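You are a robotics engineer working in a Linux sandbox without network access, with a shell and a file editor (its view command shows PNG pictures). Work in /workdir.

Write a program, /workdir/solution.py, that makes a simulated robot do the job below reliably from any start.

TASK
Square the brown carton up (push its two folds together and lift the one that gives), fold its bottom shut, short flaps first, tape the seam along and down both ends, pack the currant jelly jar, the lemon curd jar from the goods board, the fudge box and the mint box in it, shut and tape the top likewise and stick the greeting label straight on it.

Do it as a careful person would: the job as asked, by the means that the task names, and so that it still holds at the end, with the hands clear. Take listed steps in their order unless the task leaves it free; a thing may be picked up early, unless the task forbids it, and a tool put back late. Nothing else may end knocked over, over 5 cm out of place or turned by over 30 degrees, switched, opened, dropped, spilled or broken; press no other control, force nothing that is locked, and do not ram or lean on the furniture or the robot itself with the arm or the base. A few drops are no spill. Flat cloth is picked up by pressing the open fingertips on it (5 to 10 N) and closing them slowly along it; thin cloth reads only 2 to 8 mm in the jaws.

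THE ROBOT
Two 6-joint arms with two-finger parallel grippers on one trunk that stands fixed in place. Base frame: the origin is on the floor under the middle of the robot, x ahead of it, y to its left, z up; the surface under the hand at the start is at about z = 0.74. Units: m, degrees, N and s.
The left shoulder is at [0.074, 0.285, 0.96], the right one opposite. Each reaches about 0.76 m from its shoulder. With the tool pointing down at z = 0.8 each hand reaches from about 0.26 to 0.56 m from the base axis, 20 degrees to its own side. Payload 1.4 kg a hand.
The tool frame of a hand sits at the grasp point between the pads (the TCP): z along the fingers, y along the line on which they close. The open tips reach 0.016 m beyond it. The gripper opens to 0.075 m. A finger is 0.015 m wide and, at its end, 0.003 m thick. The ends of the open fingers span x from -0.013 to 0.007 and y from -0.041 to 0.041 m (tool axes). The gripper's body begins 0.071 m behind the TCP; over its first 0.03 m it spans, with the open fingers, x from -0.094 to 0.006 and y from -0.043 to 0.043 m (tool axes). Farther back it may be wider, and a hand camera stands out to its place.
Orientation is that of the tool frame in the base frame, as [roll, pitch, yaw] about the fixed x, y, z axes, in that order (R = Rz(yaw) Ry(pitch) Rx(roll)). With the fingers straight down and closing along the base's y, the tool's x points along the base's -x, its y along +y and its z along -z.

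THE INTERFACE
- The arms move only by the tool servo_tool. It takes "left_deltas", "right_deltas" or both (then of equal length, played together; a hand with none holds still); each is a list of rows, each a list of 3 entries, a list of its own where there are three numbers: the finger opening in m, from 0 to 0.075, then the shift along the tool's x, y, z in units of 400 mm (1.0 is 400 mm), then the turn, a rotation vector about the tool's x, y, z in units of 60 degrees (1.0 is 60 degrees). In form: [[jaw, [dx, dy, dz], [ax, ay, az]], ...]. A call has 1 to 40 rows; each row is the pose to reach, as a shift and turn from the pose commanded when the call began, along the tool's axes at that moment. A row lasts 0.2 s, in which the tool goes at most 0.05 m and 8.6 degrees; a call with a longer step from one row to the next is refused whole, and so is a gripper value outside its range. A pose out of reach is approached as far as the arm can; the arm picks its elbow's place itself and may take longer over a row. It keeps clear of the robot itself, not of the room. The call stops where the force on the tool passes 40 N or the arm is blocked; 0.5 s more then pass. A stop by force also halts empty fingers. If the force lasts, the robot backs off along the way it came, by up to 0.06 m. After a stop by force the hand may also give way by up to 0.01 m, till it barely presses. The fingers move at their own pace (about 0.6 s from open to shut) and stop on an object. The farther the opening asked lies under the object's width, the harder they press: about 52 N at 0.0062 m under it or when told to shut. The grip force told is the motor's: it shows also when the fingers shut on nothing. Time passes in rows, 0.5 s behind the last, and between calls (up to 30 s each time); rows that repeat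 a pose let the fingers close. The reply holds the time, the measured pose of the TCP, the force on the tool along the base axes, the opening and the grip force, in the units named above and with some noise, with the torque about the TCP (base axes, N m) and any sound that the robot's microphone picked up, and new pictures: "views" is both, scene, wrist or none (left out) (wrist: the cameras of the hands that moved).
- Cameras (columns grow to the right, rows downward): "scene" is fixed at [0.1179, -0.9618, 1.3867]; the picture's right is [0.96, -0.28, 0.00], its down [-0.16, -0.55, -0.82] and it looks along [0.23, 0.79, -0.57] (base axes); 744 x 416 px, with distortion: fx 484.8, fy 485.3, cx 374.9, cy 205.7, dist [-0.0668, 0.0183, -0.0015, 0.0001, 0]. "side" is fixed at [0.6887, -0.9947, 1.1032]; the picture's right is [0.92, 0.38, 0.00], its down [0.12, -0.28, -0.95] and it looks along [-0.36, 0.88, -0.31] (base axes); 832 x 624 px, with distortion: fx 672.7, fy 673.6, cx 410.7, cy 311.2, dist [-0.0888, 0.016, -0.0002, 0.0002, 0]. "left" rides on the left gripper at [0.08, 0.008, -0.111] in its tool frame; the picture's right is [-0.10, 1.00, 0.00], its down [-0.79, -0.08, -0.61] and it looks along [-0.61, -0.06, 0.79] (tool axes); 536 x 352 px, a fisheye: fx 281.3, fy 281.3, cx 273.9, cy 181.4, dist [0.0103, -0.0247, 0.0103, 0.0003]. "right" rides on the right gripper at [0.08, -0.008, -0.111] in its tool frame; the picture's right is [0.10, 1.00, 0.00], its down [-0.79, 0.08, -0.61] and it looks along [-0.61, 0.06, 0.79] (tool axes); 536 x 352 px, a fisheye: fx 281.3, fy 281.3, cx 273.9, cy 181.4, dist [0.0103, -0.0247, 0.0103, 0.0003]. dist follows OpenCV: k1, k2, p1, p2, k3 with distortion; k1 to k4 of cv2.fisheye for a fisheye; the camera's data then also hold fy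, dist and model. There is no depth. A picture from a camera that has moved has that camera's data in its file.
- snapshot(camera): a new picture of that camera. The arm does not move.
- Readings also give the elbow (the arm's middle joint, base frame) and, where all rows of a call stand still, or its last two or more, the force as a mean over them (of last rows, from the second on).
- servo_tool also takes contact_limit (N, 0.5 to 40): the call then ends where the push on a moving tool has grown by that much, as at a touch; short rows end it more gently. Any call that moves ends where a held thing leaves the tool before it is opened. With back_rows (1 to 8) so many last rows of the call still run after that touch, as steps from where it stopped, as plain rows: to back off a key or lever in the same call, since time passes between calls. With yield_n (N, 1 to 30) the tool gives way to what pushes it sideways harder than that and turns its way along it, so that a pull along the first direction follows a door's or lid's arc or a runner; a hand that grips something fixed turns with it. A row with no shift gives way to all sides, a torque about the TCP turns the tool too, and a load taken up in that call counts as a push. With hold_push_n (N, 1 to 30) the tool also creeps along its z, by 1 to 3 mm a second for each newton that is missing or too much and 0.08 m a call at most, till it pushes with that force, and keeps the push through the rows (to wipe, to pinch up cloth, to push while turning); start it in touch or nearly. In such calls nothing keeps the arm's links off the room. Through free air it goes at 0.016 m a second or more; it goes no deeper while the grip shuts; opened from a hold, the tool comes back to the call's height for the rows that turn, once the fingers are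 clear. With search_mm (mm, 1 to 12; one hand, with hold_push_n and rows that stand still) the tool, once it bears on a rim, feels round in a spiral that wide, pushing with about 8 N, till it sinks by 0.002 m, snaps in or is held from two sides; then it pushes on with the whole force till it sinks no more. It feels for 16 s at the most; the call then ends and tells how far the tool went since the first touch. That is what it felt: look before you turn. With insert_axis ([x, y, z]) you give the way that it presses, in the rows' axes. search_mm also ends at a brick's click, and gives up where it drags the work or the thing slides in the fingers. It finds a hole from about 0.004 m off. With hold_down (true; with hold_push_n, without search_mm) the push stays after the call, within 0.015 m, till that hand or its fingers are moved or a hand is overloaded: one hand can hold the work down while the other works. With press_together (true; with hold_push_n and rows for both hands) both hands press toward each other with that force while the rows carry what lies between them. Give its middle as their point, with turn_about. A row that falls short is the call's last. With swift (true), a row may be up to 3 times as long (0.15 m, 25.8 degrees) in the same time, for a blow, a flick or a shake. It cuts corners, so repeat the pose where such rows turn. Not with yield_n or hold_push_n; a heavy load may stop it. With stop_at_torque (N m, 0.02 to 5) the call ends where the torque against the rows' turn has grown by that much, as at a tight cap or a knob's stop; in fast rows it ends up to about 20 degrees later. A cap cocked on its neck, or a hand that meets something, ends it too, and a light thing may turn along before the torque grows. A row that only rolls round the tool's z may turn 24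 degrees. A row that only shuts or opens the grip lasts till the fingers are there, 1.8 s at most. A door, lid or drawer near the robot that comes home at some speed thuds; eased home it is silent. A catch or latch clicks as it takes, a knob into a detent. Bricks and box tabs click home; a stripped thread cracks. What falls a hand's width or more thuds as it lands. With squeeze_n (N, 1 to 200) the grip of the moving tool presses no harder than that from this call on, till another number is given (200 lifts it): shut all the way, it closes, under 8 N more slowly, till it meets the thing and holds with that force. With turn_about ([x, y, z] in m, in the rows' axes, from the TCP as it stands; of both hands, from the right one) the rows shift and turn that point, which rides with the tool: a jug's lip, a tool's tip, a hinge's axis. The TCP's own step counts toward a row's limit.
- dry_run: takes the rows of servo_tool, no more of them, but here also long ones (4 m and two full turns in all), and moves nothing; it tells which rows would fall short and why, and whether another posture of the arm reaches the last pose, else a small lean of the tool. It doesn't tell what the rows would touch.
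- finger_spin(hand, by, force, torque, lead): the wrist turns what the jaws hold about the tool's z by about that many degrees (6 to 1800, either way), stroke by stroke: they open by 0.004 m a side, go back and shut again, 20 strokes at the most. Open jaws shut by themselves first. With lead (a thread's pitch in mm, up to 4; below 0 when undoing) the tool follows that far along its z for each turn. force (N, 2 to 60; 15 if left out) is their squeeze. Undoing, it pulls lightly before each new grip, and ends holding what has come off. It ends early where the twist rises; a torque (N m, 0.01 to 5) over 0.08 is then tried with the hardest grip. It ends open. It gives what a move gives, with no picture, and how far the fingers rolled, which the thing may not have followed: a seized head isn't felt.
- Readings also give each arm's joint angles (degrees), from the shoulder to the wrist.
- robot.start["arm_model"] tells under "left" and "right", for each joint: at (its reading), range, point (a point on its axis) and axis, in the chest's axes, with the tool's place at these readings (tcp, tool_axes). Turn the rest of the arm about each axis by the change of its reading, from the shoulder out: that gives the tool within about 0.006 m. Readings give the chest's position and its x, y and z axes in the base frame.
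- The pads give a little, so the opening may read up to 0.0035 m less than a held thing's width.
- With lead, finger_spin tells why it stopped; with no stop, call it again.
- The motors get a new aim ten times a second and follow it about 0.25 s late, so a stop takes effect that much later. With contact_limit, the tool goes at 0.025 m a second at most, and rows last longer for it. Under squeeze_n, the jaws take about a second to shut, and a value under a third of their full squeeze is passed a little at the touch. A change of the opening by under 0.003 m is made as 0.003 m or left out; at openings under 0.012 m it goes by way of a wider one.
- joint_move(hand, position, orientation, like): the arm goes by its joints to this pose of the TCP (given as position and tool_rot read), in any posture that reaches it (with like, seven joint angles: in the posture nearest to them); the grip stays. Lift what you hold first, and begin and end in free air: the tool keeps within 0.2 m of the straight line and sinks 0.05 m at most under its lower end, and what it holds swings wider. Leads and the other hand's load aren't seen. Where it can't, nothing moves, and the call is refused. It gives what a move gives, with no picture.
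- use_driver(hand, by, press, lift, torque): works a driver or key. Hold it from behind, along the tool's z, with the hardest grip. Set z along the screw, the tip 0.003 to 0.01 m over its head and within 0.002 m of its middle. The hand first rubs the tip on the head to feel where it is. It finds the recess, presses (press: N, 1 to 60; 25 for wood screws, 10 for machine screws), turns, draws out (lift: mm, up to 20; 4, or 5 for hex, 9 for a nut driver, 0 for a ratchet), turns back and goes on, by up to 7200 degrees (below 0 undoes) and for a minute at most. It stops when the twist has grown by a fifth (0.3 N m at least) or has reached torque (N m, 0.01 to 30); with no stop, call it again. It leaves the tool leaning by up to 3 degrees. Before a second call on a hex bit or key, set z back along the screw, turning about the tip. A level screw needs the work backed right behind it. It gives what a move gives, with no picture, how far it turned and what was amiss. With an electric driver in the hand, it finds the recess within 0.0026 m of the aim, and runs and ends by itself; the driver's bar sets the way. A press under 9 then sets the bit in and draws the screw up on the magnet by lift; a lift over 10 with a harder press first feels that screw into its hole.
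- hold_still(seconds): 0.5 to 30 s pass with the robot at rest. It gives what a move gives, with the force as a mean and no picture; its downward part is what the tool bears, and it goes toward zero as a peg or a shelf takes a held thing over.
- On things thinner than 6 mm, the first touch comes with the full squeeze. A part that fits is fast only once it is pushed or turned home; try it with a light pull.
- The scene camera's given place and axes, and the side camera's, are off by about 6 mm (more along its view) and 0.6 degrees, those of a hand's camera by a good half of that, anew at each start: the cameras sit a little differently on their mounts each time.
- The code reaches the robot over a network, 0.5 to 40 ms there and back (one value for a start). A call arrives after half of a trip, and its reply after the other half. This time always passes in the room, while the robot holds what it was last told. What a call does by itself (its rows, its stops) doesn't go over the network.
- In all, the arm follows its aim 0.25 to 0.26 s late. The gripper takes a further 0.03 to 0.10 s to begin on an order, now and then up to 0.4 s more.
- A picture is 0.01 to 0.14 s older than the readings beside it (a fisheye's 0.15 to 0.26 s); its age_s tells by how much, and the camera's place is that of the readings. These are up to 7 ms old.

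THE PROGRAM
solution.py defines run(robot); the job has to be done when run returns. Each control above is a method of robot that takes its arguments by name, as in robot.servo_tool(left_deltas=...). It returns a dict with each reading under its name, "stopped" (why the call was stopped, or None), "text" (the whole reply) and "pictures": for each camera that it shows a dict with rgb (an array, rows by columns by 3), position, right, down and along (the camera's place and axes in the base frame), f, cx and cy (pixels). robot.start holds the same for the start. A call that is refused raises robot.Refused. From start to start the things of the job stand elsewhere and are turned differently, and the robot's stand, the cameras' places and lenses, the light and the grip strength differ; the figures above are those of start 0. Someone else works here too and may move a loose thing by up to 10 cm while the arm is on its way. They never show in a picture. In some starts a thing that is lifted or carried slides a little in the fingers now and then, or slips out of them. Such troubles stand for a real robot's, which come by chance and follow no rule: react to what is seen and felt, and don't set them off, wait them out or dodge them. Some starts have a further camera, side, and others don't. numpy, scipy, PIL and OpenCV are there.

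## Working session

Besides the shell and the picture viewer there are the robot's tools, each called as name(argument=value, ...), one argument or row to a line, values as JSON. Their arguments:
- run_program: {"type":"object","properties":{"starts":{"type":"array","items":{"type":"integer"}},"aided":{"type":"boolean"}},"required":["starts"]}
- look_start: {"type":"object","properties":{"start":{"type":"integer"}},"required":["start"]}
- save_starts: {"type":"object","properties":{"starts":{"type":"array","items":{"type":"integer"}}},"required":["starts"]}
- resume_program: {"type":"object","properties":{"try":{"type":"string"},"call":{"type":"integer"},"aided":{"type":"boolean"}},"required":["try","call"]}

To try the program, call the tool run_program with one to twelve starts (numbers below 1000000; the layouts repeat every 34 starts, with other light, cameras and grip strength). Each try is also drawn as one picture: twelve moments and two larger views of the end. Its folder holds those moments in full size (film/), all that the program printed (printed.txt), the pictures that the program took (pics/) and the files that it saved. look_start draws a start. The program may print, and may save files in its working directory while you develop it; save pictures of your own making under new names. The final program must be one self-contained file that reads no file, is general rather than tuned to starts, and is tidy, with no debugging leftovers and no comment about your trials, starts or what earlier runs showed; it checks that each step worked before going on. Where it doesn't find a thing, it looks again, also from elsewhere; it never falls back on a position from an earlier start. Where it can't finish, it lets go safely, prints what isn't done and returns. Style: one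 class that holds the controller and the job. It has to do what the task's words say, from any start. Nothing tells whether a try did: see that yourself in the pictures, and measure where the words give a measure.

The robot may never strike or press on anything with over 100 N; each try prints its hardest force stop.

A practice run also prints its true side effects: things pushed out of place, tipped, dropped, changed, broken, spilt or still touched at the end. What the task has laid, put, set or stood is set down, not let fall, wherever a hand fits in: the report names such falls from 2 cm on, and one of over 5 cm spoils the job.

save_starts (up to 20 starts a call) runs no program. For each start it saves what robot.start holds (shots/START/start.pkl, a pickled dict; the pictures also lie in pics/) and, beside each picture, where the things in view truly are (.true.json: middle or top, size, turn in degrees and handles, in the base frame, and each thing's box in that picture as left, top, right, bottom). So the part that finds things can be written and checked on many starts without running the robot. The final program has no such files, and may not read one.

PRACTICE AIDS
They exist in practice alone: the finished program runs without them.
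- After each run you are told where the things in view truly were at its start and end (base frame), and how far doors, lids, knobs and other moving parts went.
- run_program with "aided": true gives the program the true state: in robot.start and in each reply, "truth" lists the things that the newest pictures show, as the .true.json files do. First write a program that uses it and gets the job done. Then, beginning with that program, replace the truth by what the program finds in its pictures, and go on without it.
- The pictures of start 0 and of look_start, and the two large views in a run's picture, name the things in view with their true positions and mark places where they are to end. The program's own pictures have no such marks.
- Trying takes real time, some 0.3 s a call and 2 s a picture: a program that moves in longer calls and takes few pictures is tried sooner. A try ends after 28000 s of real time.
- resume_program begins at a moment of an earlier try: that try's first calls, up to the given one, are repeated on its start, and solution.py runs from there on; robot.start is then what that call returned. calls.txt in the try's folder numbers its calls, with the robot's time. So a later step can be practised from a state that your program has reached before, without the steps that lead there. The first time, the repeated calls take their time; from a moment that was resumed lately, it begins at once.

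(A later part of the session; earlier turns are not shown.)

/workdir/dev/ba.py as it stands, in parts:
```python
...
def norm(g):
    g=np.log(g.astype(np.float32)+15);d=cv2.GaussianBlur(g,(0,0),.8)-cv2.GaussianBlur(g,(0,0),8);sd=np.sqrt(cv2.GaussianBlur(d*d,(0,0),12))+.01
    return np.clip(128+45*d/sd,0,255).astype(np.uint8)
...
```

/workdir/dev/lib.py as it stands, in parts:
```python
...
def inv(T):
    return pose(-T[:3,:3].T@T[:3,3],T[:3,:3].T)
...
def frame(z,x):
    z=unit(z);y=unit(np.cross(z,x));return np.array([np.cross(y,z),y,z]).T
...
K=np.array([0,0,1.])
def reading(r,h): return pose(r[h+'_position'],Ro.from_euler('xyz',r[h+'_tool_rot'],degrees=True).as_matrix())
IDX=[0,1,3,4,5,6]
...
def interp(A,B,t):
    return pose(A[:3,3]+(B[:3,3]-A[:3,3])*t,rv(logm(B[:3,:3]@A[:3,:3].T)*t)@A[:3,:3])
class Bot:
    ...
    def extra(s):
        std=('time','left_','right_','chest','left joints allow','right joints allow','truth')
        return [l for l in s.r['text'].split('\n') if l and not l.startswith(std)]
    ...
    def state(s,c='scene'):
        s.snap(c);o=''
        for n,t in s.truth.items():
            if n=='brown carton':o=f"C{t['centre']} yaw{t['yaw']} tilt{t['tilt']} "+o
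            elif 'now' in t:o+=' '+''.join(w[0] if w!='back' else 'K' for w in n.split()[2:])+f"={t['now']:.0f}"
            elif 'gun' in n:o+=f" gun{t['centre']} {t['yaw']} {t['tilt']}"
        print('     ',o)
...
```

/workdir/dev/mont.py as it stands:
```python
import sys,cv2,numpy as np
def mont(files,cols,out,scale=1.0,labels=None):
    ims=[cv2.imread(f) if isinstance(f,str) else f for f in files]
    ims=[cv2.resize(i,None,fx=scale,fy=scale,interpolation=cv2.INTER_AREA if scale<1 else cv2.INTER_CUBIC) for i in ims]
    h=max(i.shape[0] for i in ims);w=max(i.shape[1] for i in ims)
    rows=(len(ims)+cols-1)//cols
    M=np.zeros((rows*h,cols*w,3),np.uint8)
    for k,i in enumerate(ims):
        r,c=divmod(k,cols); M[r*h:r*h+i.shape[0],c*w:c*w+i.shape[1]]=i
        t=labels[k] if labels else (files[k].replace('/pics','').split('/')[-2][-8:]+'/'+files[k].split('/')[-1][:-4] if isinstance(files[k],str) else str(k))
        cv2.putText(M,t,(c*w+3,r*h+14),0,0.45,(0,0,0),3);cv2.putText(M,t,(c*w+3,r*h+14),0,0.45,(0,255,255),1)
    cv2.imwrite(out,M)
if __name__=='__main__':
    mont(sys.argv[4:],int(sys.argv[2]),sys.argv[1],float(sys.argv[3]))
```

```bash
cd /workdir
mkdir -p src; cat > src/00_head.py <<'E'
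"""Erect, tape, pack, seal and label a carton with a two-armed robot.

All planning is done in true base coordinates. The joint readings carry constant offsets, which are
measured from overlapping pictures at the outset and are taken out of every reading and command.
"""
import itertools
from types import SimpleNamespace

import cv2
import numpy as np
from scipy.optimize import least_squares
from scipy.spatial.transform import Rotation

HANDS = ("left", "right")
SIDE = {"left": -1.0, "right": 1.0}
TABLE = 0.74
EX, EY, UP = np.eye(3)
DOWN = np.diag([-1.0, 1.0, -1.0])

# The arm: link lengths (m), the forearm's crook, the TCP seen from the wrist's centre, joint ranges.
UPPER_ARM, FOREARM, WRIST, CROOK = 0.264, 0.2522, 0.074, np.radians(13.76)
SHOULDER_OUT, SHOULDER_Z = 0.02, 0.96
WRIST_TO_TCP = np.array([0.044, 0.0, 0.1662])
JOINT_RANGE = np.radians([[-148, 173], [-88, 118], [2, 175], [-88, 88], [2, 178], [-118, 118]])
JOINT_STIFFNESS = np.array([80.0, 80.0, 80.0, 10.0, 10.0, 10.0])
JOINT_LAG = np.radians([0.17, 0.45, 0.43, 0.33, 0.3, 0.3])
TIP = 0.015
OPEN = 0.075


class Unfinished(Exception):
    """A step did not work and cannot be mended."""


def unit(v):
    v = np.asarray(v, float)
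    return v / np.linalg.norm(v, axis=-1, keepdims=True)


def rotation(vector):
    return Rotation.from_rotvec(np.asarray(vector, float)).as_matrix()


def rotvec(matrix):
    return Rotation.from_matrix(matrix).as_rotvec()


def spin(axis, degrees):
    """Rotation about coordinate axis 0, 1 or 2; degrees may be an array."""
    a = np.radians(degrees)
    out = np.zeros(np.shape(a) + (3, 3))
    i, j = (axis + 1) % 3, (axis + 2) % 3
    out[..., axis, axis] = 1
    out[..., i, i] = out[..., j, j] = np.cos(a)
    out[..., j, i] = np.sin(a)
    out[..., i, j] = -np.sin(a)
    return out


def pose(position=(0, 0, 0), matrix=np.eye(3)):
    position, matrix = np.asarray(position, float), np.asarray(matrix, float)
    out = np.zeros(np.broadcast_shapes(position.shape[:-1], matrix.shape[:-2]) + (4, 4))
    out[..., :3, :3], out[..., :3, 3], out[..., 3, 3] = matrix, position, 1
    return out


def inverse(frame):
    return np.linalg.inv(frame)


def place(frame, points):
    """Points given in a frame, in the frame's parent."""
    return np.asarray(points, float) @ frame[:3, :3].T + frame[:3, 3]


def shifted(frame, by):
    out = np.array(frame)
    out[..., :3, 3] += by
    return out


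def blend(a, b, t):
    turn = rotation(rotvec(b[:3, :3] @ a[:3, :3].T) * t)
    return pose(a[:3, 3] + (b[:3, 3] - a[:3, 3]) * t, turn @ a[:3, :3])


def aim(z, x):
    """Tool axes with the fingers along z and the flat side as near to x as that allows."""
    z = unit(z)
    y = unit(np.cross(z, x))
    return np.stack([np.cross(y, z), y, np.broadcast_to(z, y.shape)], -1)


def attitude(yaw=0.0, pitch=0.0, roll=0.0, lean=0.0):
    """Tool axes: fingers down, pitched toward the heading yaw, leaned sideways, rolled about themselves."""
    return spin(2, yaw) @ spin(1, -np.asarray(pitch)) @ spin(0, lean) @ DOWN @ spin(2, roll)


def tip_at(point, axes):
    """Tool pose that has the fingertips at a point."""
    return pose(np.asarray(point, float) - TIP * axes[..., 2], axes)


def heading(v):
    return np.degrees(np.arctan2(v[1], v[0]))


def wrap(degrees, period=360.0):
    return (degrees + period / 2) % period - period / 2


def block(frame, size, rounding=0.0):
    """An obstacle: a box about a frame, its upright edges rounded."""
    return SimpleNamespace(frame=frame, half=np.asarray(size, float) / 2, rounding=rounding)


class CartonPacker:
    """The controller and the job."""

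    def __init__(self, robot):
        self.robot = robot
        self.reply = robot.start
        self.base = {h: np.array([0.06, -0.3 * SIDE[h], 0.0]) for h in HANDS}
        self.offset = {h: np.zeros(6) for h in HANDS}
        self.sent = {h: self.read_pose(h) for h in HANDS}
        self.goal = {h: self.joints(h) for h in HANDS}
        self.trim = {h: np.zeros(6) for h in HANDS}
        self.sense = {h: np.zeros(6) for h in HANDS}
        self.jaw = {h: OPEN for h in HANDS}
        self.load = {h: None for h in HANDS}
        self.mount = {}
        self.fixed = {}
        self.obstacles = {
            "table": block(pose([0.6, 0, TABLE - 0.1]), [0.9, 2.0, 0.2]),
            "plate": block(pose([0.04, 0, 0.851]), [0.24, 0.98, 0.052]),
            "mast": block(pose([0.0, 0, 1.3]), [0.07, 0.07, 0.9], 0.035),
        }

E
cat > src/10_kin.py <<'E'
    # ------------------------------------------------------------------ kinematics

    def chain(self, hand, q):
        """Tool pose, joint places and joint axes for joint angles of any leading shape."""
        q = np.asarray(q, float)
        side, d = SIDE[hand], np.degrees(q)
        turn = spin(2, side * d[..., 0])
        out, across = turn[..., 0], turn[..., 1]

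        def link(length, angle):
            return length * (np.sin(angle)[..., None] * out + np.cos(angle)[..., None] * UP)

        shoulder = self.base[hand] + SHOULDER_OUT * out + SHOULDER_Z * UP
        elbow = shoulder + link(UPPER_ARM, q[..., 1])
        wrist = elbow + link(FOREARM, q[..., 1] + q[..., 2] - CROOK)
        centre = wrist + link(WRIST, q[..., 1:4].sum(-1))
        pitched = turn @ spin(1, d[..., 1:4].sum(-1) - 180)
        axes = pitched @ spin(0, side * (90 - d[..., 4])) @ DOWN @ spin(2, side * d[..., 5])
        places = np.stack([shoulder - SHOULDER_OUT * out, shoulder, elbow, wrist, centre, centre], -2)
        turns = np.stack([side * turn[..., 2], across, across, across, -side * pitched[..., 0], side * axes[..., 2]], -2)
        return pose(centre + axes @ WRIST_TO_TCP, axes), places, turns

    def forward(self, hand, q):
        return self.chain(hand, q)[0]

    def solve(self, hand, tool):
        """Joint angles for tool poses, and how far (degrees) they stay inside their ranges."""
        side, axes = SIDE[hand], tool[..., :3, :3]
        centre = tool[..., :3, 3] - axes @ WRIST_TO_TCP - self.base[hand]
        azimuth = np.arctan2(centre[..., 1], centre[..., 0])
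        local = np.swapaxes(spin(2, np.degrees(azimuth)), -1, -2) @ axes
        q5 = np.arccos(np.clip(side * local[..., 1, 2], -1, 1))
        pitch = np.arctan2(local[..., 0, 2], local[..., 2, 2]) % (2 * np.pi)
        r = np.hypot(centre[..., 0], centre[..., 1]) - SHOULDER_OUT - WRIST * np.sin(pitch)
        z = centre[..., 2] - SHOULDER_Z - WRIST * np.cos(pitch)
        cosine = (r * r + z * z - UPPER_ARM ** 2 - FOREARM ** 2) / (2 * UPPER_ARM * FOREARM)
        bend = np.arccos(np.clip(cosine, -1, 1))
        q2 = np.arctan2(r, z) - np.arctan2(FOREARM * np.sin(bend), UPPER_ARM + FOREARM * np.cos(bend))
        rest = spin(1, np.degrees(pitch) - 180) @ spin(0, side * (90 - np.degrees(q5))) @ DOWN
        roll = np.swapaxes(rest, -1, -2) @ local
        q6 = side * np.arctan2(roll[..., 1, 0], roll[..., 0, 0])
        q = np.stack([side * azimuth, q2, bend + CROOK, pitch - q2 - bend - CROOK, q5, q6], -1)
        read = q - self.offset[hand]
        low = np.maximum(JOINT_RANGE[:, 0], np.radians([-148, -88, 30, -88, 12, -118]))
        high = np.minimum(JOINT_RANGE[:, 1], np.radians([173, 118, 175, 88, 168, 118]))
        margin = np.degrees(np.minimum(read - low, high - read).min(-1))
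        return q, margin - 200 * np.maximum(cosine - 1, 0)

    def jacobian(self, hand, q):
        tool, places, turns = self.chain(hand, q)
        return np.vstack([np.cross(turns, tool[:3, 3] - places).T, turns.T])

    def read_pose(self, hand):
        turn = Rotation.from_euler("xyz", self.reply[hand + "_tool_rot"], degrees=True)
        return pose(self.reply[hand + "_position"], turn.as_matrix())

    def joints(self, hand):
        """True joint angles now."""
        return self.solve(hand, self.read_pose(hand))[0] + self.offset[hand]

    def tool(self, hand):
        """True tool pose now."""
        return self.forward(hand, self.joints(hand))

    def aimed(self, hand):
        """The tool pose last asked for."""
        return self.forward(hand, self.goal[hand])

    def width(self, hand):
        return self.reply[hand + "_width"]

    # ------------------------------------------------------------------ clearance

    @staticmethod
    def hand_balls(jaw):
        """Balls (x, y, z, radius in tool axes) that cover the gripper; the fingertips come first."""
        finger = [(0, 0.0015, 0.012, 0.003), (-0.004, 0.0015, 0.004, 0.004), (0.002, 0.002, -0.008, 0.004),
                  (-0.018, 0.002, -0.008, 0.004), (0, 0.003, -0.022, 0.006), (-0.015, 0.003, -0.022, 0.006),
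                  (-0.031, 0.003, -0.022, 0.006)]
        finger += [(x, 0.009, -0.04, 0.009) for x in (-0.003, -0.025, -0.047)]
        finger += [(x, 0.019, -0.058, 0.01) for x in np.linspace(-0.004, -0.084, 5)]
        balls = [(x, s * (jaw / 2 + y), z, r) for x, y, z, r in finger for s in (-1, 1)]
        balls += [(x, y, -0.07, 0.012) for x in np.linspace(-0.006, -0.082, 4) for y in (-0.032, 0, 0.032)]
        balls += [(-0.085, 0, -0.097, 0.015)] + [(-0.044, 0, z, 0.031) for z in (-0.1, -0.13, -0.16)]
        balls += [(x, 0, -0.122, 0.009) for x in (0, 0.02, 0.04, 0.06)] + [(0.087, 0, -0.12, 0.02)]
        return np.array(balls)

    def arm_balls(self, hand, q, jaw=None, skip=0):
        """Centres and radii of balls that cover the hand, its load and the arm."""
        tool, places, turns = self.chain(hand, q)
        local = self.hand_balls(self.jaw[hand] if jaw is None else jaw)[skip:]
        if self.load[hand] is not None:
            local = np.vstack([local, self.load[hand].balls])
        centres = np.einsum("...ij,nj->...ni", tool[..., :3, :3], local[:, :3]) + tool[..., None, :3, 3]
        shoulder, elbow, wrist, centre = (places[..., i, :] for i in range(1, 5))
        motor = -SIDE[hand] * turns[..., 4, :]
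        arm = [(centre + 0.045 * motor, 0.036), (centre + 0.068 * motor, 0.035), (wrist, 0.045),
               ((wrist + centre) / 2, 0.035), ((shoulder + elbow) / 2, 0.04)]
        arm += [(elbow + (wrist - elbow) * t, 0.05) for t in (0, 0.25, 0.5, 0.75)]
        return (np.concatenate([centres, np.stack([p for p, _ in arm], -2)], -2),
                np.r_[local[:, 3], [r for _, r in arm]])

    @staticmethod
    def distance(points, box):
        p = np.abs((points - box.frame[:3, 3]) @ box.frame[:3, :3]) - box.half
        flat = p[..., :2] + box.rounding
        flat = np.linalg.norm(np.maximum(flat, 0), axis=-1) + np.minimum(flat.max(-1), 0) - box.rounding
        return np.hypot(np.maximum(flat, 0), np.maximum(p[..., 2], 0)) + np.minimum(np.maximum(flat, p[..., 2]), 0)

    def clearance(self, hand, q, jaw=None, skip=0, ignore=(), other=True, extra=()):
        """Least distance of an arm from the obstacles and the other arm; skip leaves out the first balls."""
        centres, radii = self.arm_balls(hand, q, jaw, skip)
        boxes = [box for name, box in self.obstacles.items() if not name.startswith(tuple(ignore))]
        gap = np.min([(self.distance(centres, box) - radii).min(-1) for box in boxes + list(extra)], 0)
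        if other is not False:
            mate = HANDS[1 - HANDS.index(hand)]
            theirs, sizes = self.arm_balls(mate, self.goal[mate] if other is True else other, skip=14)
            big, large = radii > 0.009, sizes > 0.009
            apart = np.linalg.norm(centres[..., big, None, :] - theirs[..., None, large, :], axis=-1)
            gap = np.minimum(gap, (apart - radii[big, None] - sizes[large]).min((-1, -2)) - 0.01)
        return gap

    def choose(self, hand, tools, cost=0.0, enough=0.02, **options):
        """Index and worth (m of clearance, roughly) of the best of several pose sequences [option, step]."""
        q, margin = self.solve(hand, tools)
        margin = margin.min(-1)
        jump = np.degrees(np.abs(np.diff(q, axis=1)).max((1, 2))) if q.shape[1] > 1 else 0 * margin
        worth = np.minimum(margin - 10, 0) * 0.0015 - cost - (margin < 1.5) - (jump > 120)
        best, best_worth = int(np.argmax(worth)), -np.inf
        order = np.argsort(-worth)
        for start in range(0, len(order), 40):
            part = order[start:start + 40]
            if worth[part[0]] + enough <= best_worth:
                break
            total = worth[part] + np.minimum(self.clearance(hand, q[part], **options).min(-1), enough)
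            if total.max() > best_worth:
                best, best_worth = int(part[np.argmax(total)]), total.max()
        return best, best_worth + np.broadcast_to(cost, worth.shape)[best]

    def route(self, hand, target, **options):
        """Joint-space corners of a clear way from the present goal to the target joints."""
        start = self.goal[hand]
        ends = self.clearance(hand, np.array([start, target]), **options)
        rng = np.random.default_rng(0)

        def shortfall(corners):
            q = np.vstack([np.linspace(a, b, int(np.abs(b - a).max() / 0.05) + 2) for a, b in zip(corners, corners[1:])])
            tips = self.forward(hand, q)[:, :3, 3]
            want = np.minimum.reduce([np.full(len(q), 0.025),
                                      ends[0] - 0.001 + 0.2 * np.linalg.norm(tips - tips[0], axis=1),
                                      ends[1] - 0.001 + 0.2 * np.linalg.norm(tips - tips[-1], axis=1)])
            return (want - self.clearance(hand, q, **options)).max()

        def backed_off(q, back, up):
            tool = self.forward(hand, q)
            moved, margin = self.solve(hand, shifted(tool, up * UP - back * tool[:3, 2]))
            return moved if margin > 1 else q

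        def candidates():
            yield [start, target]
            steps = [(0, 0.04), (0.04, 0), (0.03, 0.08), (0.1, 0), (0.04, 0.15), (0.06, 0.24)]
            for a, b in sorted(itertools.product(steps, steps), key=lambda ab: sum(ab[0]) + sum(ab[1])):
                yield [start, backed_off(start, *a), backed_off(target, *b), target]
            for _ in range(500):
                first, last = (backed_off(q, *steps[rng.integers(len(steps))]) for q in (start, target))
                via = first + (last - first) * rng.uniform(0, 1, 6) + rng.normal(0, 0.3, 6) - [0, 0.3, 0, 0, 0, 0]
                if self.solve(hand, self.forward(hand, via))[1] > 4:
                    yield [start, first, via, last, target]

        best = (np.inf, None)
        for corners in candidates():
            best = min(best, (shortfall(corners), corners), key=lambda found: found[0])
            if best[0] <= 0:
                break
        if best[0] > 0.015:
            raise Unfinished(f"the {hand} arm has no clear way")
        return best[1]

E
cat > src/20_move.py <<'E'
    # ------------------------------------------------------------------ motion

    def command(self, hand, q):
        """The pose to send so that the soft arm comes to rest at the true joint angles q."""
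        q = q - self.offset[hand] + self.trim[hand] + JOINT_LAG * self.sense[hand]
        if self.load[hand] is not None:
            q = q + self.load[hand].mass * self.sag(hand, q, self.load[hand].centre)
        return self.forward(hand, np.clip(q, JOINT_RANGE[:, 0] + 0.01, JOINT_RANGE[:, 1] - 0.01))

    def sag(self, hand, q, centre):
        """Joint offsets that bear one kilogram at a point of the tool."""
        tool, places, turns = self.chain(hand, q)
        return 9.81 * np.cross(turns, place(tool, centre) - places)[:, 2] / JOINT_STIFFNESS

    def play(self, paths, hold=0, **options):
        """Run joint paths of equal length, a row for each entry; False if the robot stopped short."""
        rows = {}
        for hand, path in paths.items():
            rows[hand], last = [], self.goal[hand]
            for q in list(path) + [path[-1]] * hold:
                self.sense[hand] = np.clip(self.sense[hand] + (q - last) / JOINT_LAG, -1, 1)
                rows[hand].append(self.command(hand, q))
                last = q
        rows = self.thinned(rows)
        count = len(next(iter(rows.values())))
        size = -(-count // -(-count // 40))
        for first in range(0, count, size):
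            deltas = {}
            for hand, poses in rows.items():
                local = inverse(self.sent[hand]) @ np.array(poses[first:first + size])
                deltas[hand + "_deltas"] = [
                    [float(self.jaw[hand]), (t[:3, 3] / 0.4).tolist(), (np.degrees(rotvec(t[:3, :3])) / 60).tolist()]
                    for t in local]
            self.reply = self.robot.servo_tool(**deltas, **options)
            if self.reply["stopped"] or "out of reach" in self.reply["text"]:
                self.resync(rows)
                return False
            for hand in rows:
                self.sent[hand] = rows[hand][first:first + size][-1]
        for hand, path in paths.items():
            self.goal[hand] = path[-1]
        return True

    def thinned(self, rows):
        """The same rows with more put in wherever a step is longer than the robot takes."""
        out = {hand: [] for hand in rows}
        last = {hand: self.sent[hand] for hand in rows}
        for step in zip(*rows.values()):
            step = dict(zip(rows, step))
            count = max(self.row_count(last[hand], step[hand], 0.245, 42) for hand in rows)
            for hand in rows:
                out[hand] += [blend(last[hand], step[hand], (i + 1) / count) for i in range(count)]
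            last = step
        return out

    @staticmethod
    def row_count(a, b, speed, turn_speed):
        shift = np.linalg.norm(b[:3, 3] - a[:3, 3]) / speed
        turn = np.degrees(np.linalg.norm(rotvec(b[:3, :3] @ a[:3, :3].T))) / turn_speed
        return max(1, int(np.ceil(max(shift, turn) / 0.2 - 1e-6)))

    def resync(self, hands):
        """After a stop the robot's aim is about where the arm stands."""
        for hand in hands:
            self.sent[hand], self.goal[hand] = self.read_pose(hand), self.joints(hand)
            self.trim[hand], self.sense[hand] = np.zeros(6), np.zeros(6)

    def line(self, left=None, right=None, speed=0.1, turn_speed=35, **options):
        """Move through tool poses in straight pieces; given both, the hands keep in step."""
        stops = {h: np.reshape(p, (-1, 4, 4)) for h, p in zip(HANDS, (left, right)) if p is not None}
        paths, last = {h: [] for h in stops}, {h: self.aimed(h) for h in stops}
        for step in zip(*stops.values()):
            step = dict(zip(stops, step))
            count = max(self.row_count(last[h], step[h], speed, turn_speed) for h in stops)
            for h in stops:
                q, margin = self.solve(h, np.array([blend(last[h], step[h], (i + 1) / count) for i in range(count)]))
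                if margin.min() < -6:
                    raise Unfinished(f"a place is out of the {h} arm's reach")
                paths[h] += list(q)
            last = step
        return self.play(paths, **options)

    def sweep(self, corners, speed=0.22, **options):
        """Move one or both arms through joint-space corners."""
        paths = {}
        for hand, points in corners.items():
            q = np.vstack([np.linspace(a, b, 30)[1:] for a, b in zip(points, points[1:])])
            q = np.vstack([points[0], q])
            tools = self.forward(hand, q)
            shift = np.linalg.norm(np.diff(tools[:, :3, 3], axis=0), axis=1) / speed
            turn = np.linalg.norm(rotvec(tools[1:, :3, :3] @ np.swapaxes(tools[:-1, :3, :3], 1, 2)), axis=1) / 0.68
            paths[hand] = (q, np.r_[0, np.cumsum(np.maximum(shift, turn) + 1e-9)])
        count = int(max(clock[-1] for _, clock in paths.values()) / 0.2) + 1
        return self.play({hand: np.array([np.interp(np.linspace(0, clock[-1], count + 1)[1:], clock, q[:, j])
                                          for j in range(6)]).T for hand, (q, clock) in paths.items()}, **options)

    def go(self, hand, tool, jaw=None, speed=0.22, hold=0, **options):
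        """Bring a hand to a pose by a way that keeps clear of all obstacles."""
        target, margin = self.solve(hand, tool)
        if margin < -2:
            raise Unfinished(f"a place is out of the {hand} arm's reach")
        widest = self.jaw[hand] if jaw is None else max(jaw, self.jaw[hand])
        corners = self.route(hand, target, jaw=widest, **options)
        self.jaw[hand] = self.jaw[hand] if jaw is None else jaw
        self.trim[hand] = np.zeros(6)
        if not self.sweep({hand: corners}, speed, hold=hold):
            raise Unfinished(f"the {hand} arm was stopped on its way")

    def settle(self, *hands, within=0.0015, tries=3):
        """Trim the commands of free hands until they stand where they were asked to."""
        for _ in range(tries):
            off = [h for h in hands if np.linalg.norm(self.miss(h)) > within]
            if not off:
                return
            for hand in off:
                error = self.goal[hand] - self.joints(hand)
                self.trim[hand] += error
                self.sense[hand] = np.where(np.abs(error) > 0.4 * JOINT_LAG, np.sign(error), self.sense[hand])
            self.play({hand: [self.goal[hand]] for hand in off}, hold=1)

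    def miss(self, hand):
        """How far the tool stands from where it was asked to."""
        return self.tool(hand)[:3, 3] - self.aimed(hand)[:3, 3]

    def grip(self, hand, jaw, rows=4, **options):
        self.jaw[hand] = jaw
        self.play({hand: [self.goal[hand]]}, hold=rows - 1, **options)
        return self.width(hand)

E
cat > src/30_cam.py <<'E'
    # ------------------------------------------------------------------ cameras

    def view(self, name, picture):
        """A picture with its lens and its true pose as far as that is known."""
        axes = np.array([picture["right"], picture["down"], picture["along"]]).T
        given = pose(picture["position"], Rotation.from_matrix(axes).as_matrix())
        view = SimpleNamespace(
            name=name, rgb=picture["rgb"], fisheye=picture.get("model") == "fisheye",
            focal=np.array([picture["f"], picture.get("fy", picture["f"])]),
            centre=np.array([picture["cx"], picture["cy"]]), lens=np.array(picture.get("dist", [0] * 5), float),
            read={h: self.joints(h) - self.offset[h] for h in HANDS}, jaw={h: self.width(h) for h in HANDS})
        if name in HANDS:
            self.mount.setdefault(name, inverse(self.read_pose(name)) @ given)
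        else:
            self.fixed.setdefault(name, given)
        return self.located(view)

    def located(self, view):
        name = view.name
        if name in HANDS:
            view.frame = self.forward(name, view.read[name] + self.offset[name]) @ self.mount[name]
        else:
            view.frame = self.fixed[name]
        return view

    def snap(self, name):
        return self.view(name, self.robot.snapshot(camera=name)["pictures"][name])

    @staticmethod
    def project(view, points):
        """Pixels of base-frame points."""
        p = (np.asarray(points, float) - view.frame[:3, 3]) @ view.frame[:3, :3]
        k = view.lens
        if view.fisheye:
            r = np.hypot(p[..., 0], p[..., 1]) + 1e-12
            t = np.minimum(np.arctan2(r, p[..., 2]), 1.5)
            xy = p[..., :2] * (t * np.polyval([k[3], k[2], k[1], k[0], 1], t * t) / r)[..., None]
        else:
            x, y = np.moveaxis(p[..., :2] / np.maximum(p[..., 2:], 1e-3), -1, 0)
            r2 = np.minimum(x * x + y * y, 2)
            gain = np.polyval([k[4], k[1], k[0], 1], r2)
            xy = np.stack([x * gain + 2 * k[2] * x * y + k[3] * (r2 + 2 * x * x),
                           y * gain + k[2] * (r2 + 2 * y * y) + 2 * k[3] * x * y], -1)
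        return xy * view.focal + view.centre

    @staticmethod
    def rays(view, pixels):
        """Base-frame directions of pixels."""
        matrix = np.array([[view.focal[0], 0, view.centre[0]], [0, view.focal[1], view.centre[1]], [0, 0, 1]])
        undistort = cv2.fisheye.undistortPoints if view.fisheye else cv2.undistortPoints
        xy = undistort(np.asarray(pixels, float).reshape(-1, 1, 2), matrix, view.lens).reshape(-1, 2)
        return unit(np.c_[xy, np.ones(len(xy))]) @ view.frame[:3, :3].T

    def on_level(self, view, pixels, z):
        """Where the rays of pixels meet the level z."""
        rays = self.rays(view, pixels)
        return view.frame[:3, 3] + rays * ((z - view.frame[2, 3]) / np.minimum(rays[:, 2], -1e-3))[:, None]

    def unhidden(self, view):
        """Mask of the pixels that show neither the robot's arms nor the lens's dark corners."""
        mask = np.ones(view.rgb.shape[:2], np.uint8)
        for hand in HANDS:
            load, self.load[hand] = self.load[hand], None
            centres, radii = self.arm_balls(hand, view.read[hand] + self.offset[hand], view.jaw[hand])
            self.load[hand] = load
            away = centres - view.frame[:3, 3]
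            far = np.linalg.norm(away, axis=1)
            seen = (away @ view.frame[:3, 2] > 0.25 * far) & (far > 0.075)
            grow = 0.004 if hand == view.name else 0.012
            for (u, v), r in zip(self.project(view, centres[seen]), (1.25 * radii[seen] + grow) / far[seen]):
                cv2.circle(mask, (int(u), int(v)), int(r * view.focal[0]), 0, -1)
        if view.fisheye:
            v, u = np.indices(mask.shape)
            mask[np.hypot(u - view.centre[0], v - view.centre[1]) > 1.03 * view.focal[0]] = 0
        return mask

    def resample(self, view, points, image=None):
        """The picture's values at a grid of base-frame points, and where these are in plain view."""
        if not hasattr(view, "mask"):
            view.mask = self.unhidden(view)
        uv = self.project(view, points).astype(np.float32)
        ahead = (points - view.frame[:3, 3]) @ view.frame[:3, 2] > 0.01
        values = cv2.remap(view.rgb if image is None else image, uv[..., 0], uv[..., 1], cv2.INTER_LINEAR,
                           borderMode=cv2.BORDER_REPLICATE)
        return values, (cv2.remap(view.mask, uv[..., 0], uv[..., 1], cv2.INTER_NEAREST) > 0) & ahead

    @staticmethod
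    def grid(frame, x_range, y_range, step):
        """Points of a frame's xy plane; rows run along its x, columns along its y."""
        x, y = np.meshgrid(np.arange(*x_range, step), np.arange(*y_range, step), indexing="ij")
        return place(frame, np.stack([x, y, 0 * x], -1))

E
cat > src/99_tail.py <<'E'

def run(robot):
    CartonPacker(robot).run()
E
cat > dev/build.py <<'E'
import glob,sys
s=''.join(open(f).read() for f in sorted(glob.glob('/workdir/src/*.py')))
open('/workdir/dev/packer.py','w').write(s)
if len(sys.argv)>1: open('/workdir/solution.py','w').write(s)
E
cat > dev/exp.py <<'E'
"development harness: logs calls, checkpoints state, prints truth"
import os,sys,pickle,subprocess
exec(open('/workdir/dev/build.py').read().replace('len(sys.argv)>1','False'))
from packer import *
np.set_printoptions(precision=4,suppress=True,linewidth=170)
class Proxy:
    def __init__(s,robot,n=0): s.r=robot;s.start=robot.start;s.Refused=getattr(robot,'Refused',Exception);s.n=n;s.truth={}
    def __getattr__(s,k):
        if k.startswith('__'):raise AttributeError(k)
        def f(**kw):
            r=getattr(s.r,k)(**kw);s.n+=1
            if r.get('truth'):s.truth={t['name']:t for t in r['truth']}
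            ex=[l for l in r['text'].split('\n') if l and not l.startswith(('time','left_','right_','chest','left joints allow','right joints allow','truth','taken'))]
            if ex or r['stopped']:print(f'   [{s.n}]',r['stopped'],ex)
            return r
        return f
class Fake:
    def __init__(s,n): s.start=pickle.load(open(f'/workdir/shots/{n}/start.pkl','rb'))
class X(CartonPacker):
    def __init__(s,robot,ck=None):
        super().__init__(Proxy(robot))
        if ck:
            d=pickle.load(open('/workdir/runs/'+ck+'.pkl','rb'));s.robot.n=d.pop('n');s.__dict__.update(d)
        else:
            s.robot.truth={t['name']:t for t in robot.start.get('truth',[])}
    def ck(s,name):
        d={k:v for k,v in s.__dict__.items() if k!='robot'};d['n']=s.robot.n
        pickle.dump(d,open(name+'.pkl','wb'));print('CK',name,'call',s.robot.n,'t',s.reply['time'])
    def rep(s,tag='',hs=HANDS):
        o=f"[{s.robot.n}] {s.reply['time']:.0f}s {tag}"
        for h in hs:
            T=s.tool(h);A=s.aimed(h);t=place(T,[0,0,TIP])
            o+=f" |{h[0]} tip{t.round(3)} e{((t-place(A,[0,0,TIP]))*1000).round(0)} r{np.degrees(rotvec(T[:3,:3]@A[:3,:3].T)).round(0)} F{np.round(s.reply[h+'_ft_force'])} w{s.width(h)*1000:.1f}"
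        print(o.replace('. ',' ').replace('.]',']').replace('  ',' ').replace('  ',' '))
    def state(s,c='scene'):
        v=s.snap(c);o=''
        for n,t in sorted(s.robot.truth.items()):
            if n=='brown carton':o=f"C{t['centre']} yaw{t['yaw']} tilt{t['tilt']} "+o
            elif 'now' in t:o+=' '+''.join(w[0] if w!='back' else 'K' for w in n.split()[2:])+f"={t['now']:.0f}"
            elif 'gun' in n:o+=f" gun{t['centre']} {t['yaw']} {t['tilt']}"
        print('     ',o);return v
E
python3 - <<'E'
import sys;sys.path.insert(0,'/workdir/dev')
from exp import *
import time
x=X(Fake(3));log=pickle.load(open('runs/009_start3/calib.pkl','rb'))
E=[];D=[]
for h,r,p in log:
    x.reply=r;q=np.radians(np.array(r[h+'_joint angles'])[[0,1,3,4,5,6]]);T=x.read_pose(h)
    E.append((inverse(T)@x.forward(h,q))[:3,3]);D.append(np.degrees(x.solve(h,T)[0]-q))
print(np.mean(E,0),np.std(E,0),np.mean(D,0),np.std(D,0))
J=x.jacobian(h,q);d=np.eye(6)*1e-6;print(np.abs(np.array([(x.forward(h,q+k)-x.forward(h,q))[:3,3]/1e-6 for k in d]).T-J[:3]).max())
x=X(Fake(3));t=time.time();print(x.clearance('left',np.tile(x.goal['left'],(100,1)))[0],time.time()-t)
ims=[]
for n in('scene','side','left','right'):
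    v=x.view(n,x.robot.start['pictures'][n]);m=x.unhidden(v);im=v.rgb[...,::-1].copy();im[m==0,2]=200;ims.append(im)
from mont import mont;mont(ims,2,'tmp/m1.png',.7)
E
```

```text
[ 0.      0.     -0.0001] [0.0002 0.0002 0.0002] [-0.0069  0.0211  0.     -0.0184 -0.0014 -0.0061] [0.0414 0.0546 0.0553 0.0499 0.043  0.0525]
2.2565873392110802e-07
0.13485995620512126 0.01581859588623047
```

View /workdir/tmp/m1.png

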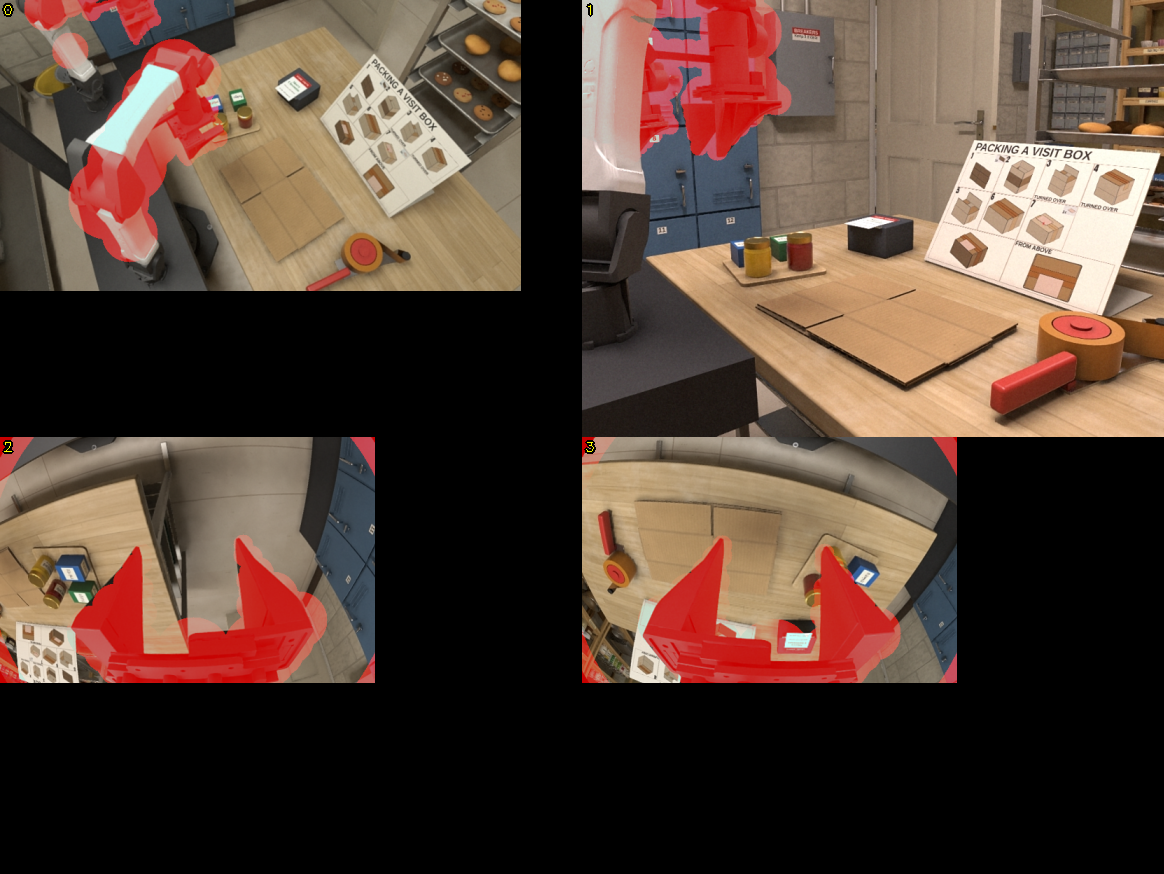

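```bash
cd /workdir; cat >> dev/exp.py <<'E'
    def cheat(s,n):
        import json,glob
        off={3:([1.58,-.06,.32,-4.19,-1.71,-2.28],[-1.37,.49,.26,.62,.74,-6.9]),12:([.88,.1,-.59,2.28,1.81,3.57],[-1.03,0,.43,2.06,-2.47,-1.14])}[n]
        for h,o in zip(HANDS,off):
            s.view(h,s.robot.start['pictures'][h]);s.offset[h]=np.radians(o);s.goal[h]=s.joints(h)
        T={}
        for f in glob.glob(f'/workdir/shots/{n}/pics/*.true.json'):T.update({t['name']:t for t in json.load(open(f))['things']})
        for k,t in T.items():
            if 'jar' in k or 'box' in k or 'board' in k:s.obstacles['goods '+k]=block(pose(t['centre'],spin(2,t['yaw'])),t['size'],.027 if 'jar' in k else 0)
        t=T['greeting label'];s.obstacles['feeder']=block(pose(np.r_[t['centre'][:2],.777],spin(2,t['yaw']))@pose([0,.02,0]),[.12,.15,.08])
        c=s.view('scene',s.robot.start['pictures']['scene'])
        hsv=cv2.cvtColor(c.rgb,cv2.COLOR_RGB2HSV);m=(((hsv[...,0]<6)|(hsv[...,0]>174))&(hsv[...,1]>120)).astype(np.uint8)
        k,l,st,ce=cv2.connectedComponentsWithStats(m);P=[s.on_level(c,ce[i],.795)[0] for i in range(1,k) if st[i,4]>400]
        s.hub=max([p for p in P if p[1]<-.3],key=lambda p:p[0]);s.obstacles['gun']=block(pose(np.r_[s.hub[:2],.77]),[.11,.11,.06],.055)
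        s.T=T;return T
E
cat > solution.py <<'E'
import sys;sys.path.insert(0,'/workdir/dev')
from exp import *
def run(robot):
    b=X(robot);c=b.cheat(3)['brown carton'];print(b.hub)
    a=np.radians(c['yaw']);u=np.array([np.cos(a),np.sin(a),0]);w=np.cross(UP,u);C=np.r_[c['centre'][:2],.74]
    RL=aim(.25*u+.3*w-UP,-w);RR=aim(-.3*u+.1*w-UP,-w)
    L=lambda s,z:tip_at(C+u*s+UP*z,RL);R=lambda s,z:tip_at(C+u*s+UP*z,RR)
    for h,T in(('left',L(-.12,0)),('right',R(.27,0)),('right',R(.08,.15))):
        q,e=b.solve(h,T);print(h,np.degrees(q).round(),e,b.clearance(h,q,0,ignore=['table']))
    b.go('left',L(-.12,.02),0);b.go('right',R(.272,.02),0);b.rep();b.settle(*HANDS);b.rep()
    for z in(.005,0,-.005):
        b.line(L(-.12,z),R(.272,z),speed=.03,hold=2);b.rep(z)
    b.snap('left');b.snap('right')
    b.line(L(-.107,-.003),R(.272,-.003),speed=.03,hold=1);b.rep();b.state()
    for s in(.258,.248,.238):
        b.line(right=R(s,-.003),speed=.03,hold=2);b.rep(s)
    b.state();b.snap('left');b.snap('right')
    for th in(5,10,20,35,50,70,90):
        t=np.radians(th);r=.135-.0002*th
        b.line(right=R(.105+r*np.cos(t),r*np.sin(t)-.005),speed=.05,hold=1);b.rep(th);b.state('side')
    b.ck('sq')
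    b.line(right=R(.25,.13),speed=.05,hold=3);b.state('side')
E
```

```text
(no output)
```

run_program(
  starts=[3],
  aided=true,
)

```text
start 3: the program ran to its end; ended at 34 s after 34 calls; force stops 0; side effects: none; picture: runs/010_start3/film.png
truly, at the start (base frame, m): brown carton middle [0.469, -0.156, 0.742], turned -86.0 degrees; currant jelly jar middle [0.5, 0.061, 0.784], turned 170.0 degrees; brown carton inside top [0.425, -0.159, 0.818], turned -86.0 degrees; lemon curd jar middle [0.411, 0.077, 0.784], turned 170.0 degrees; fudge box middle [0.516, 0.155, 0.769], turned 170.0 degrees; mint box middle [0.427, 0.17, 0.769], turned 170.0 degrees; greeting label middle [0.71, 0.081, 0.815], turned -79.0 degrees; brown carton left bottom flap middle [0.382, -0.132, 0.748], turned to 0.0 degrees (shut 90.0, open 0.0); brown carton front bottom flap middle [0.38, -0.162, 0.742], turned to 0.0 degrees (shut 90.0, open 0.0); brown carton left wall middle [0.467, -0.126, 0.748], turned to 2.0 degrees (shut 90.0, open 0.0); brown carton back bottom flap middle [0.391, -0.312, 0.751], turned to 0.0 degrees (shut 90.0, open 0.0); brown carton right bottom flap middle [0.397, -0.341, 0.744], turned to -0.0 degrees (shut 90.0, open 0.0); brown carton left top flap middle [0.552, -0.12, 0.748], turned to 0.0 degrees (shut 90.0, open 0.0); goods board middle [0.463, 0.115, 0.744], turned 170.0 degrees; brown carton back wall middle [0.479, -0.305, 0.751], turned to 178.0 degrees (shut 90.0, open 0.0); brown carton front top flap middle [0.558, -0.15, 0.742], turned to 0.0 degrees (shut 90.0, open 0.0)
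truly, at the end (base frame, m): brown carton middle [0.467, -0.136, 0.742], turned -86.0 degrees; currant jelly jar middle [0.5, 0.061, 0.784], turned 170.0 degrees; brown carton inside top [0.423, -0.139, 0.818], turned -86.0 degrees; lemon curd jar middle [0.411, 0.077, 0.784], turned 170.0 degrees; fudge box middle [0.516, 0.155, 0.769], turned 170.0 degrees; mint box middle [0.427, 0.17, 0.769], turned 170.0 degrees; greeting label middle [0.71, 0.081, 0.815], turned -79.0 degrees; brown carton left wall middle [0.465, -0.106, 0.748], turned to 2.0 degrees (shut 90.0, open 0.0); brown carton left bottom flap middle [0.38, -0.112, 0.748], turned to 0.0 degrees (shut 90.0, open 0.0); brown carton left top flap middle [0.55, -0.099, 0.748], turned to 0.0 degrees (shut 90.0, open 0.0); goods board middle [0.463, 0.115, 0.744], turned 170.0 degrees; brown carton front bottom flap middle [0.379, -0.142, 0.742], turned to -0.0 degrees (shut 90.0, open 0.0); brown carton front top flap middle [0.556, -0.129, 0.742], turned to -0.0 degrees (shut 90.0, open 0.0); brown carton right wall middle [0.48, -0.315, 0.744], turned to 2.0 degrees (shut 90.0, open 0.0); brown carton back wall middle [0.478, -0.285, 0.751], turned to 178.0 degrees (shut 90.0, open 0.0); brown carton right top flap middle [0.565, -0.309, 0.744], turned to 0.0 degrees (shut 90.0, open 0.0)
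truly, parts that move: brown carton left bottom flap turns from 90 (shut) to 0 (open) degrees: 0 at the start, 0 to 0 on the way, 0 at the end; brown carton front bottom flap turns from 90 (shut) to 0 (open) degrees: 0 at the start, 0 to 0 on the way, -0 at the end; brown carton left wall turns from 90 (shut) to 0 (open) degrees: 2 at the start, 2 to 2 on the way, 2 at the end; brown carton back bottom flap turns from 90 (shut) to 0 (open) degrees: 0 at the start, 0 to 0 on the way, 0 at the end; brown carton right bottom flap turns from 90 (shut) to 0 (open) degrees: -0 at the start, -0 to -0 on the way, 0 at the end; brown carton left top flap turns from 90 (shut) to 0 (open) degrees: 0 at the start, 0 to 0 on the way, 0 at the end; brown carton back wall turns from 90 (shut) to 0 (open) degrees: 178 at the start, 178 to 178 on the way, 178 at the end; brown carton front top flap turns from 90 (shut) to 0 (open) degrees: 0 at the start, 0 to 0 on the way, -0 at the end
r[2 0 0] F[-4 5 3] w0.0 |r tip[ 0.485 -0.426 0.744] e[-3 1 7] r[-0 0 -0] F[0 0 4] w0.0
      C[0.469, -0.156, 0.745] yaw-86.0 tilt2  Ktf=0 Kw=178 lbf=0 lw=2 rbf=0 rtf=0 rw=2 gun[0.548, -0.52, 0.769] -5.0 0
[13] 17s 0.258 |l tip[ 0.462 -0.041 0.742] e[1 9 5] r[2 0 0] F[-4 5 2] w0.0 |r tip[ 0.485 -0.423 0.745] e[-2 -9 8] r[-1 -0 -1] F[ 4 -4 3] w0.0
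[14] 18s 0.248 |l tip[ 0.462 -0.041 0.742] e[1 9 5] r[2 0 0] F[-4 6 3] w0.0 |r tip[ 0.487 -0.414 0.745] e[ 0 -10 8] r[-2 -0 -0] F[ 4 -4 3] w0.0
[15] 20s 0.238 |l tip[ 0.462 -0.041 0.742] e[1 9 5] r[2 0 0] F[-4 5 2] w0.0 |r tip[ 0.487 -0.405 0.745] e[ 2 -11 8] r[-2 -1 -0] F[ 3 -2 3] w0.0
      C[0.466, -0.14, 0.745] yaw-85.0 tilt2  Ktf=0 Kw=178 lbf=0 ltf=0 lw=2 rbf=0 rtf=0 rw=2
[19] 21s 5 |l tip[ 0.462 -0.041 0.742] e[0 9 5] r[2 0 0] F[-4 6 4] w0.0 |r tip[ 0.484 -0.398 0.746] e[-1 -4 -0] r[-1 0 -0] F[ 1 -0 -1] w0.0
      C[0.467, -0.137, 0.745] yaw-85.0 tilt2  Ktf=0 Kw=178 lbf=0 ltf=0 lw=2 rbf=0 rtf=0 rw=2
[21] 22s 10 |l tip[ 0.462 -0.041 0.742] e[0 9 5] r[2 0 0] F[-4 6 4] w0.0 |r tip[ 0.481 -0.393 0.751] e[-5 -1 -7] r[-1 1 -0] F[ 2 -2 -2] w0.0
      C[0.467, -0.136, 0.742] yaw-86.0 tilt0  Kbf=0 Ktf=0 Kw=178 lbf=0 ltf=0 lw=2 rbf=0 rtf=0 rw=2
[23] 23s 20 |l tip[ 0.462 -0.041 0.742] e[0 9 5] r[2 0 0] F[-4 5 3] w0.0 |r tip[ 0.48 -0.384 0.774] e[-5 -0 -6] r[-1 1 -0] F[ 4 -2 -2] w0.0
      C[0.467, -0.136, 0.742] yaw-86.0 tilt0  Kbf=0 Ktf=0 Kw=178 lbf=0 ltf=0 lw=2 rbf=0 rtf=0 rw=2
[25] 25s 35 |l tip[ 0.462 -0.041 0.742] e[0 9 5] r[2 0 0] F[-4 5 4] w0.0 |r tip[ 0.477 -0.366 0.801] e[-6 -0 -8] r[-0 2 0] F[ 7 -2 -2] w0.0
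      C[0.467, -0.136, 0.742] yaw-86.0 tilt0  Kbf=0 Ktf=0 Kw=178 lbf=0 ltf=0 lw=2 rbf=0 rtf=0 rw=2
[27] 26s 50 |l tip[ 0.462 -0.041 0.742] e[0 9 5] r[2 0 0] F[-4 5 3] w0.0 |r tip[ 0.477 -0.341 0.824] e[-5 -0 -6] r[-1 1 0] F[ 4 -2 0] w0.0
      C[0.467, -0.136, 0.742] yaw-86.0 tilt0  Kbf=0 Ktf=0 Kw=178 lbf=0 ltf=0 lw=2 rbf=0 rtf=0 rw=2
[29] 28s 70 |l tip[ 0.462 -0.041 0.742] e[0 9 5] r[2 0 0] F[-4 5 4] w0.0 |r tip[ 0.475 -0.303 0.842] e[-4 -1 -7] r[-0 1 0] F[ 4 -0 -0] w0.0
      C[0.467, -0.136, 0.742] yaw-86.0 tilt0  Kbf=0 Ktf=0 Kw=178 lbf=0 ltf=0 lw=2 rbf=0 rw=2
[31] 30s 90 |l tip[ 0.462 -0.041 0.742] e[0 9 5] r[2 0 0] F[-4 5 3] w0.0 |r tip[ 0.472 -0.261 0.846] e[-4 0 -6] r[-0 2 0] F[ 2 -1 -0] w0.0
      C[0.467, -0.136, 0.742] yaw-86.0 tilt0  Kbf=0 Ktf=0 Kw=178 fbf=-0 lbf=0 ltf=0 lw=2 rw=2
CK sq call 32 t 30.0
      C[0.467, -0.136, 0.742] yaw-86.0 tilt0  Kw=178 fbf=-0 ftf=-0 lbf=0 ltf=0 lw=2 rtf=0 rw=2
```

```bash
cd /workdir; cat > dev/show.py <<'E'
"show.py run cols scale cam:idx ... (idx into that camera's pictures, or a call number if 3 digits); optional crop x0,y0,x1,y1 after @"
import sys,glob,cv2
from mont import mont
run=glob.glob(f'/workdir/runs/{sys.argv[1]}*')[0];ims=[];L=[]
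for a in sys.argv[4:]:
    a,_,crop=a.partition('@');cam,idx=a.split(':');fs=sorted(glob.glob(f'{run}/pics/*_{cam}.png'),key=lambda f:int(f.split('/')[-1].split('_')[0])) if cam!='film' else sorted(glob.glob(run+'/film/*.png'))
    if '~' in idx: sel=fs[slice(*[int(k) if k else None for k in idx.split('~')])]
    else: sel=[fs[int(k)] for k in idx.split(',')]
    for f in sel:
        im=cv2.imread(f)
        if crop:x0,y0,x1,y1=map(int,crop.split(','));im=im[y0:y1,x0:x1]
        ims.append((255*(im/255.)**.8).astype('uint8'));L.append(f.split('/')[-1][:-4])
mont(ims,int(sys.argv[2]),'/workdir/tmp/m1.png',float(sys.argv[3]),L)
E
head -12 runs/010_start3/printed.txt; python3 dev/show.py 010 2 1.2 left:1,2 right:1,2
```

```text
[ 0.5874 -0.5089  0.795 ]
left [37. 56. 77. 27. 90. 43.] 46.320286095807425 0.004934362463830309
right [-21.  64.  60.  58.  73. -25.] 29.89757052307844 0.0018144720407849233
right [ 2. 39. 70. 66. 73. -1.] 22.783675344662804 0.14511828963699616
[2] 7s |l tip[ 0.46 -0.038 0.761] e[-0 -2 1] r[ 0 -0 -0] F[-3 3 1] w0.0 |r tip[ 0.487 -0.432 0.762] e[-1 -4 2] r[-0 -0 -0] F[ 2 -1 -1] w0.0
[5] 10s |l tip[ 0.46 -0.036 0.761] e[-0 1 1] r[ 0 0 -0] F[-2 0 2] w0.0 |r tip[ 0.482 -0.425 0.753] e[-6 2 -7] r[ 0 1 -0] F[ 3 -1 -1] w0.0
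[6] 11s 0.005 |l tip[ 0.463 -0.038 0.75 ] e[ 3 -2 5] r[-0 -1 -0] F[-1 0 1] w0.0 |r tip[ 0.484 -0.426 0.746] e[-4 1 1] r[-0 0 -0] F[-0 1 2] w0.0
[7] 13s 0 |l tip[ 0.462 -0.037 0.743] e[ 1 -1 3] r[-0 -0 -0] F[-1 0 2] w0.0 |r tip[ 0.485 -0.426 0.745] e[-3 1 5] r[-0 0 -0] F[1 0 3] w0.0
[8] 14s -0.005 |l tip[ 0.463 -0.037 0.742] e[ 2 -1 7] r[-0 -0 -0] F[1 0 4] w0.0 |r tip[ 0.485 -0.426 0.744] e[-3 1 9] r[-0 0 -0] F[ 0 -0 5] w0.0
[11] 15s |l tip[ 0.462 -0.041 0.742] e[1 9 5] r[2 0 0] F[-4 5 3] w0.0 |r tip[ 0.485 -0.426 0.744] e[-3 1 7] r[-0 0 -0] F[0 0 4] w0.0
      C[0.469, -0.156, 0.745] yaw-86.0 tilt2  Ktf=0 Kw=178 lbf=0 lw=2 rbf=0 rtf=0 rw=2 gun[0.548, -0.52, 0.769] -5.0 0
[13] 17s 0.258 |l tip[ 0.462 -0.041 0.742] e[1 9 5] r[2 0 0] F[-4 5 2] w0.0 |r tip[ 0.485 -0.423 0.745] e[-2 -9 8] r[-1 -0 -1] F[ 4 -4 3] w0.0
```

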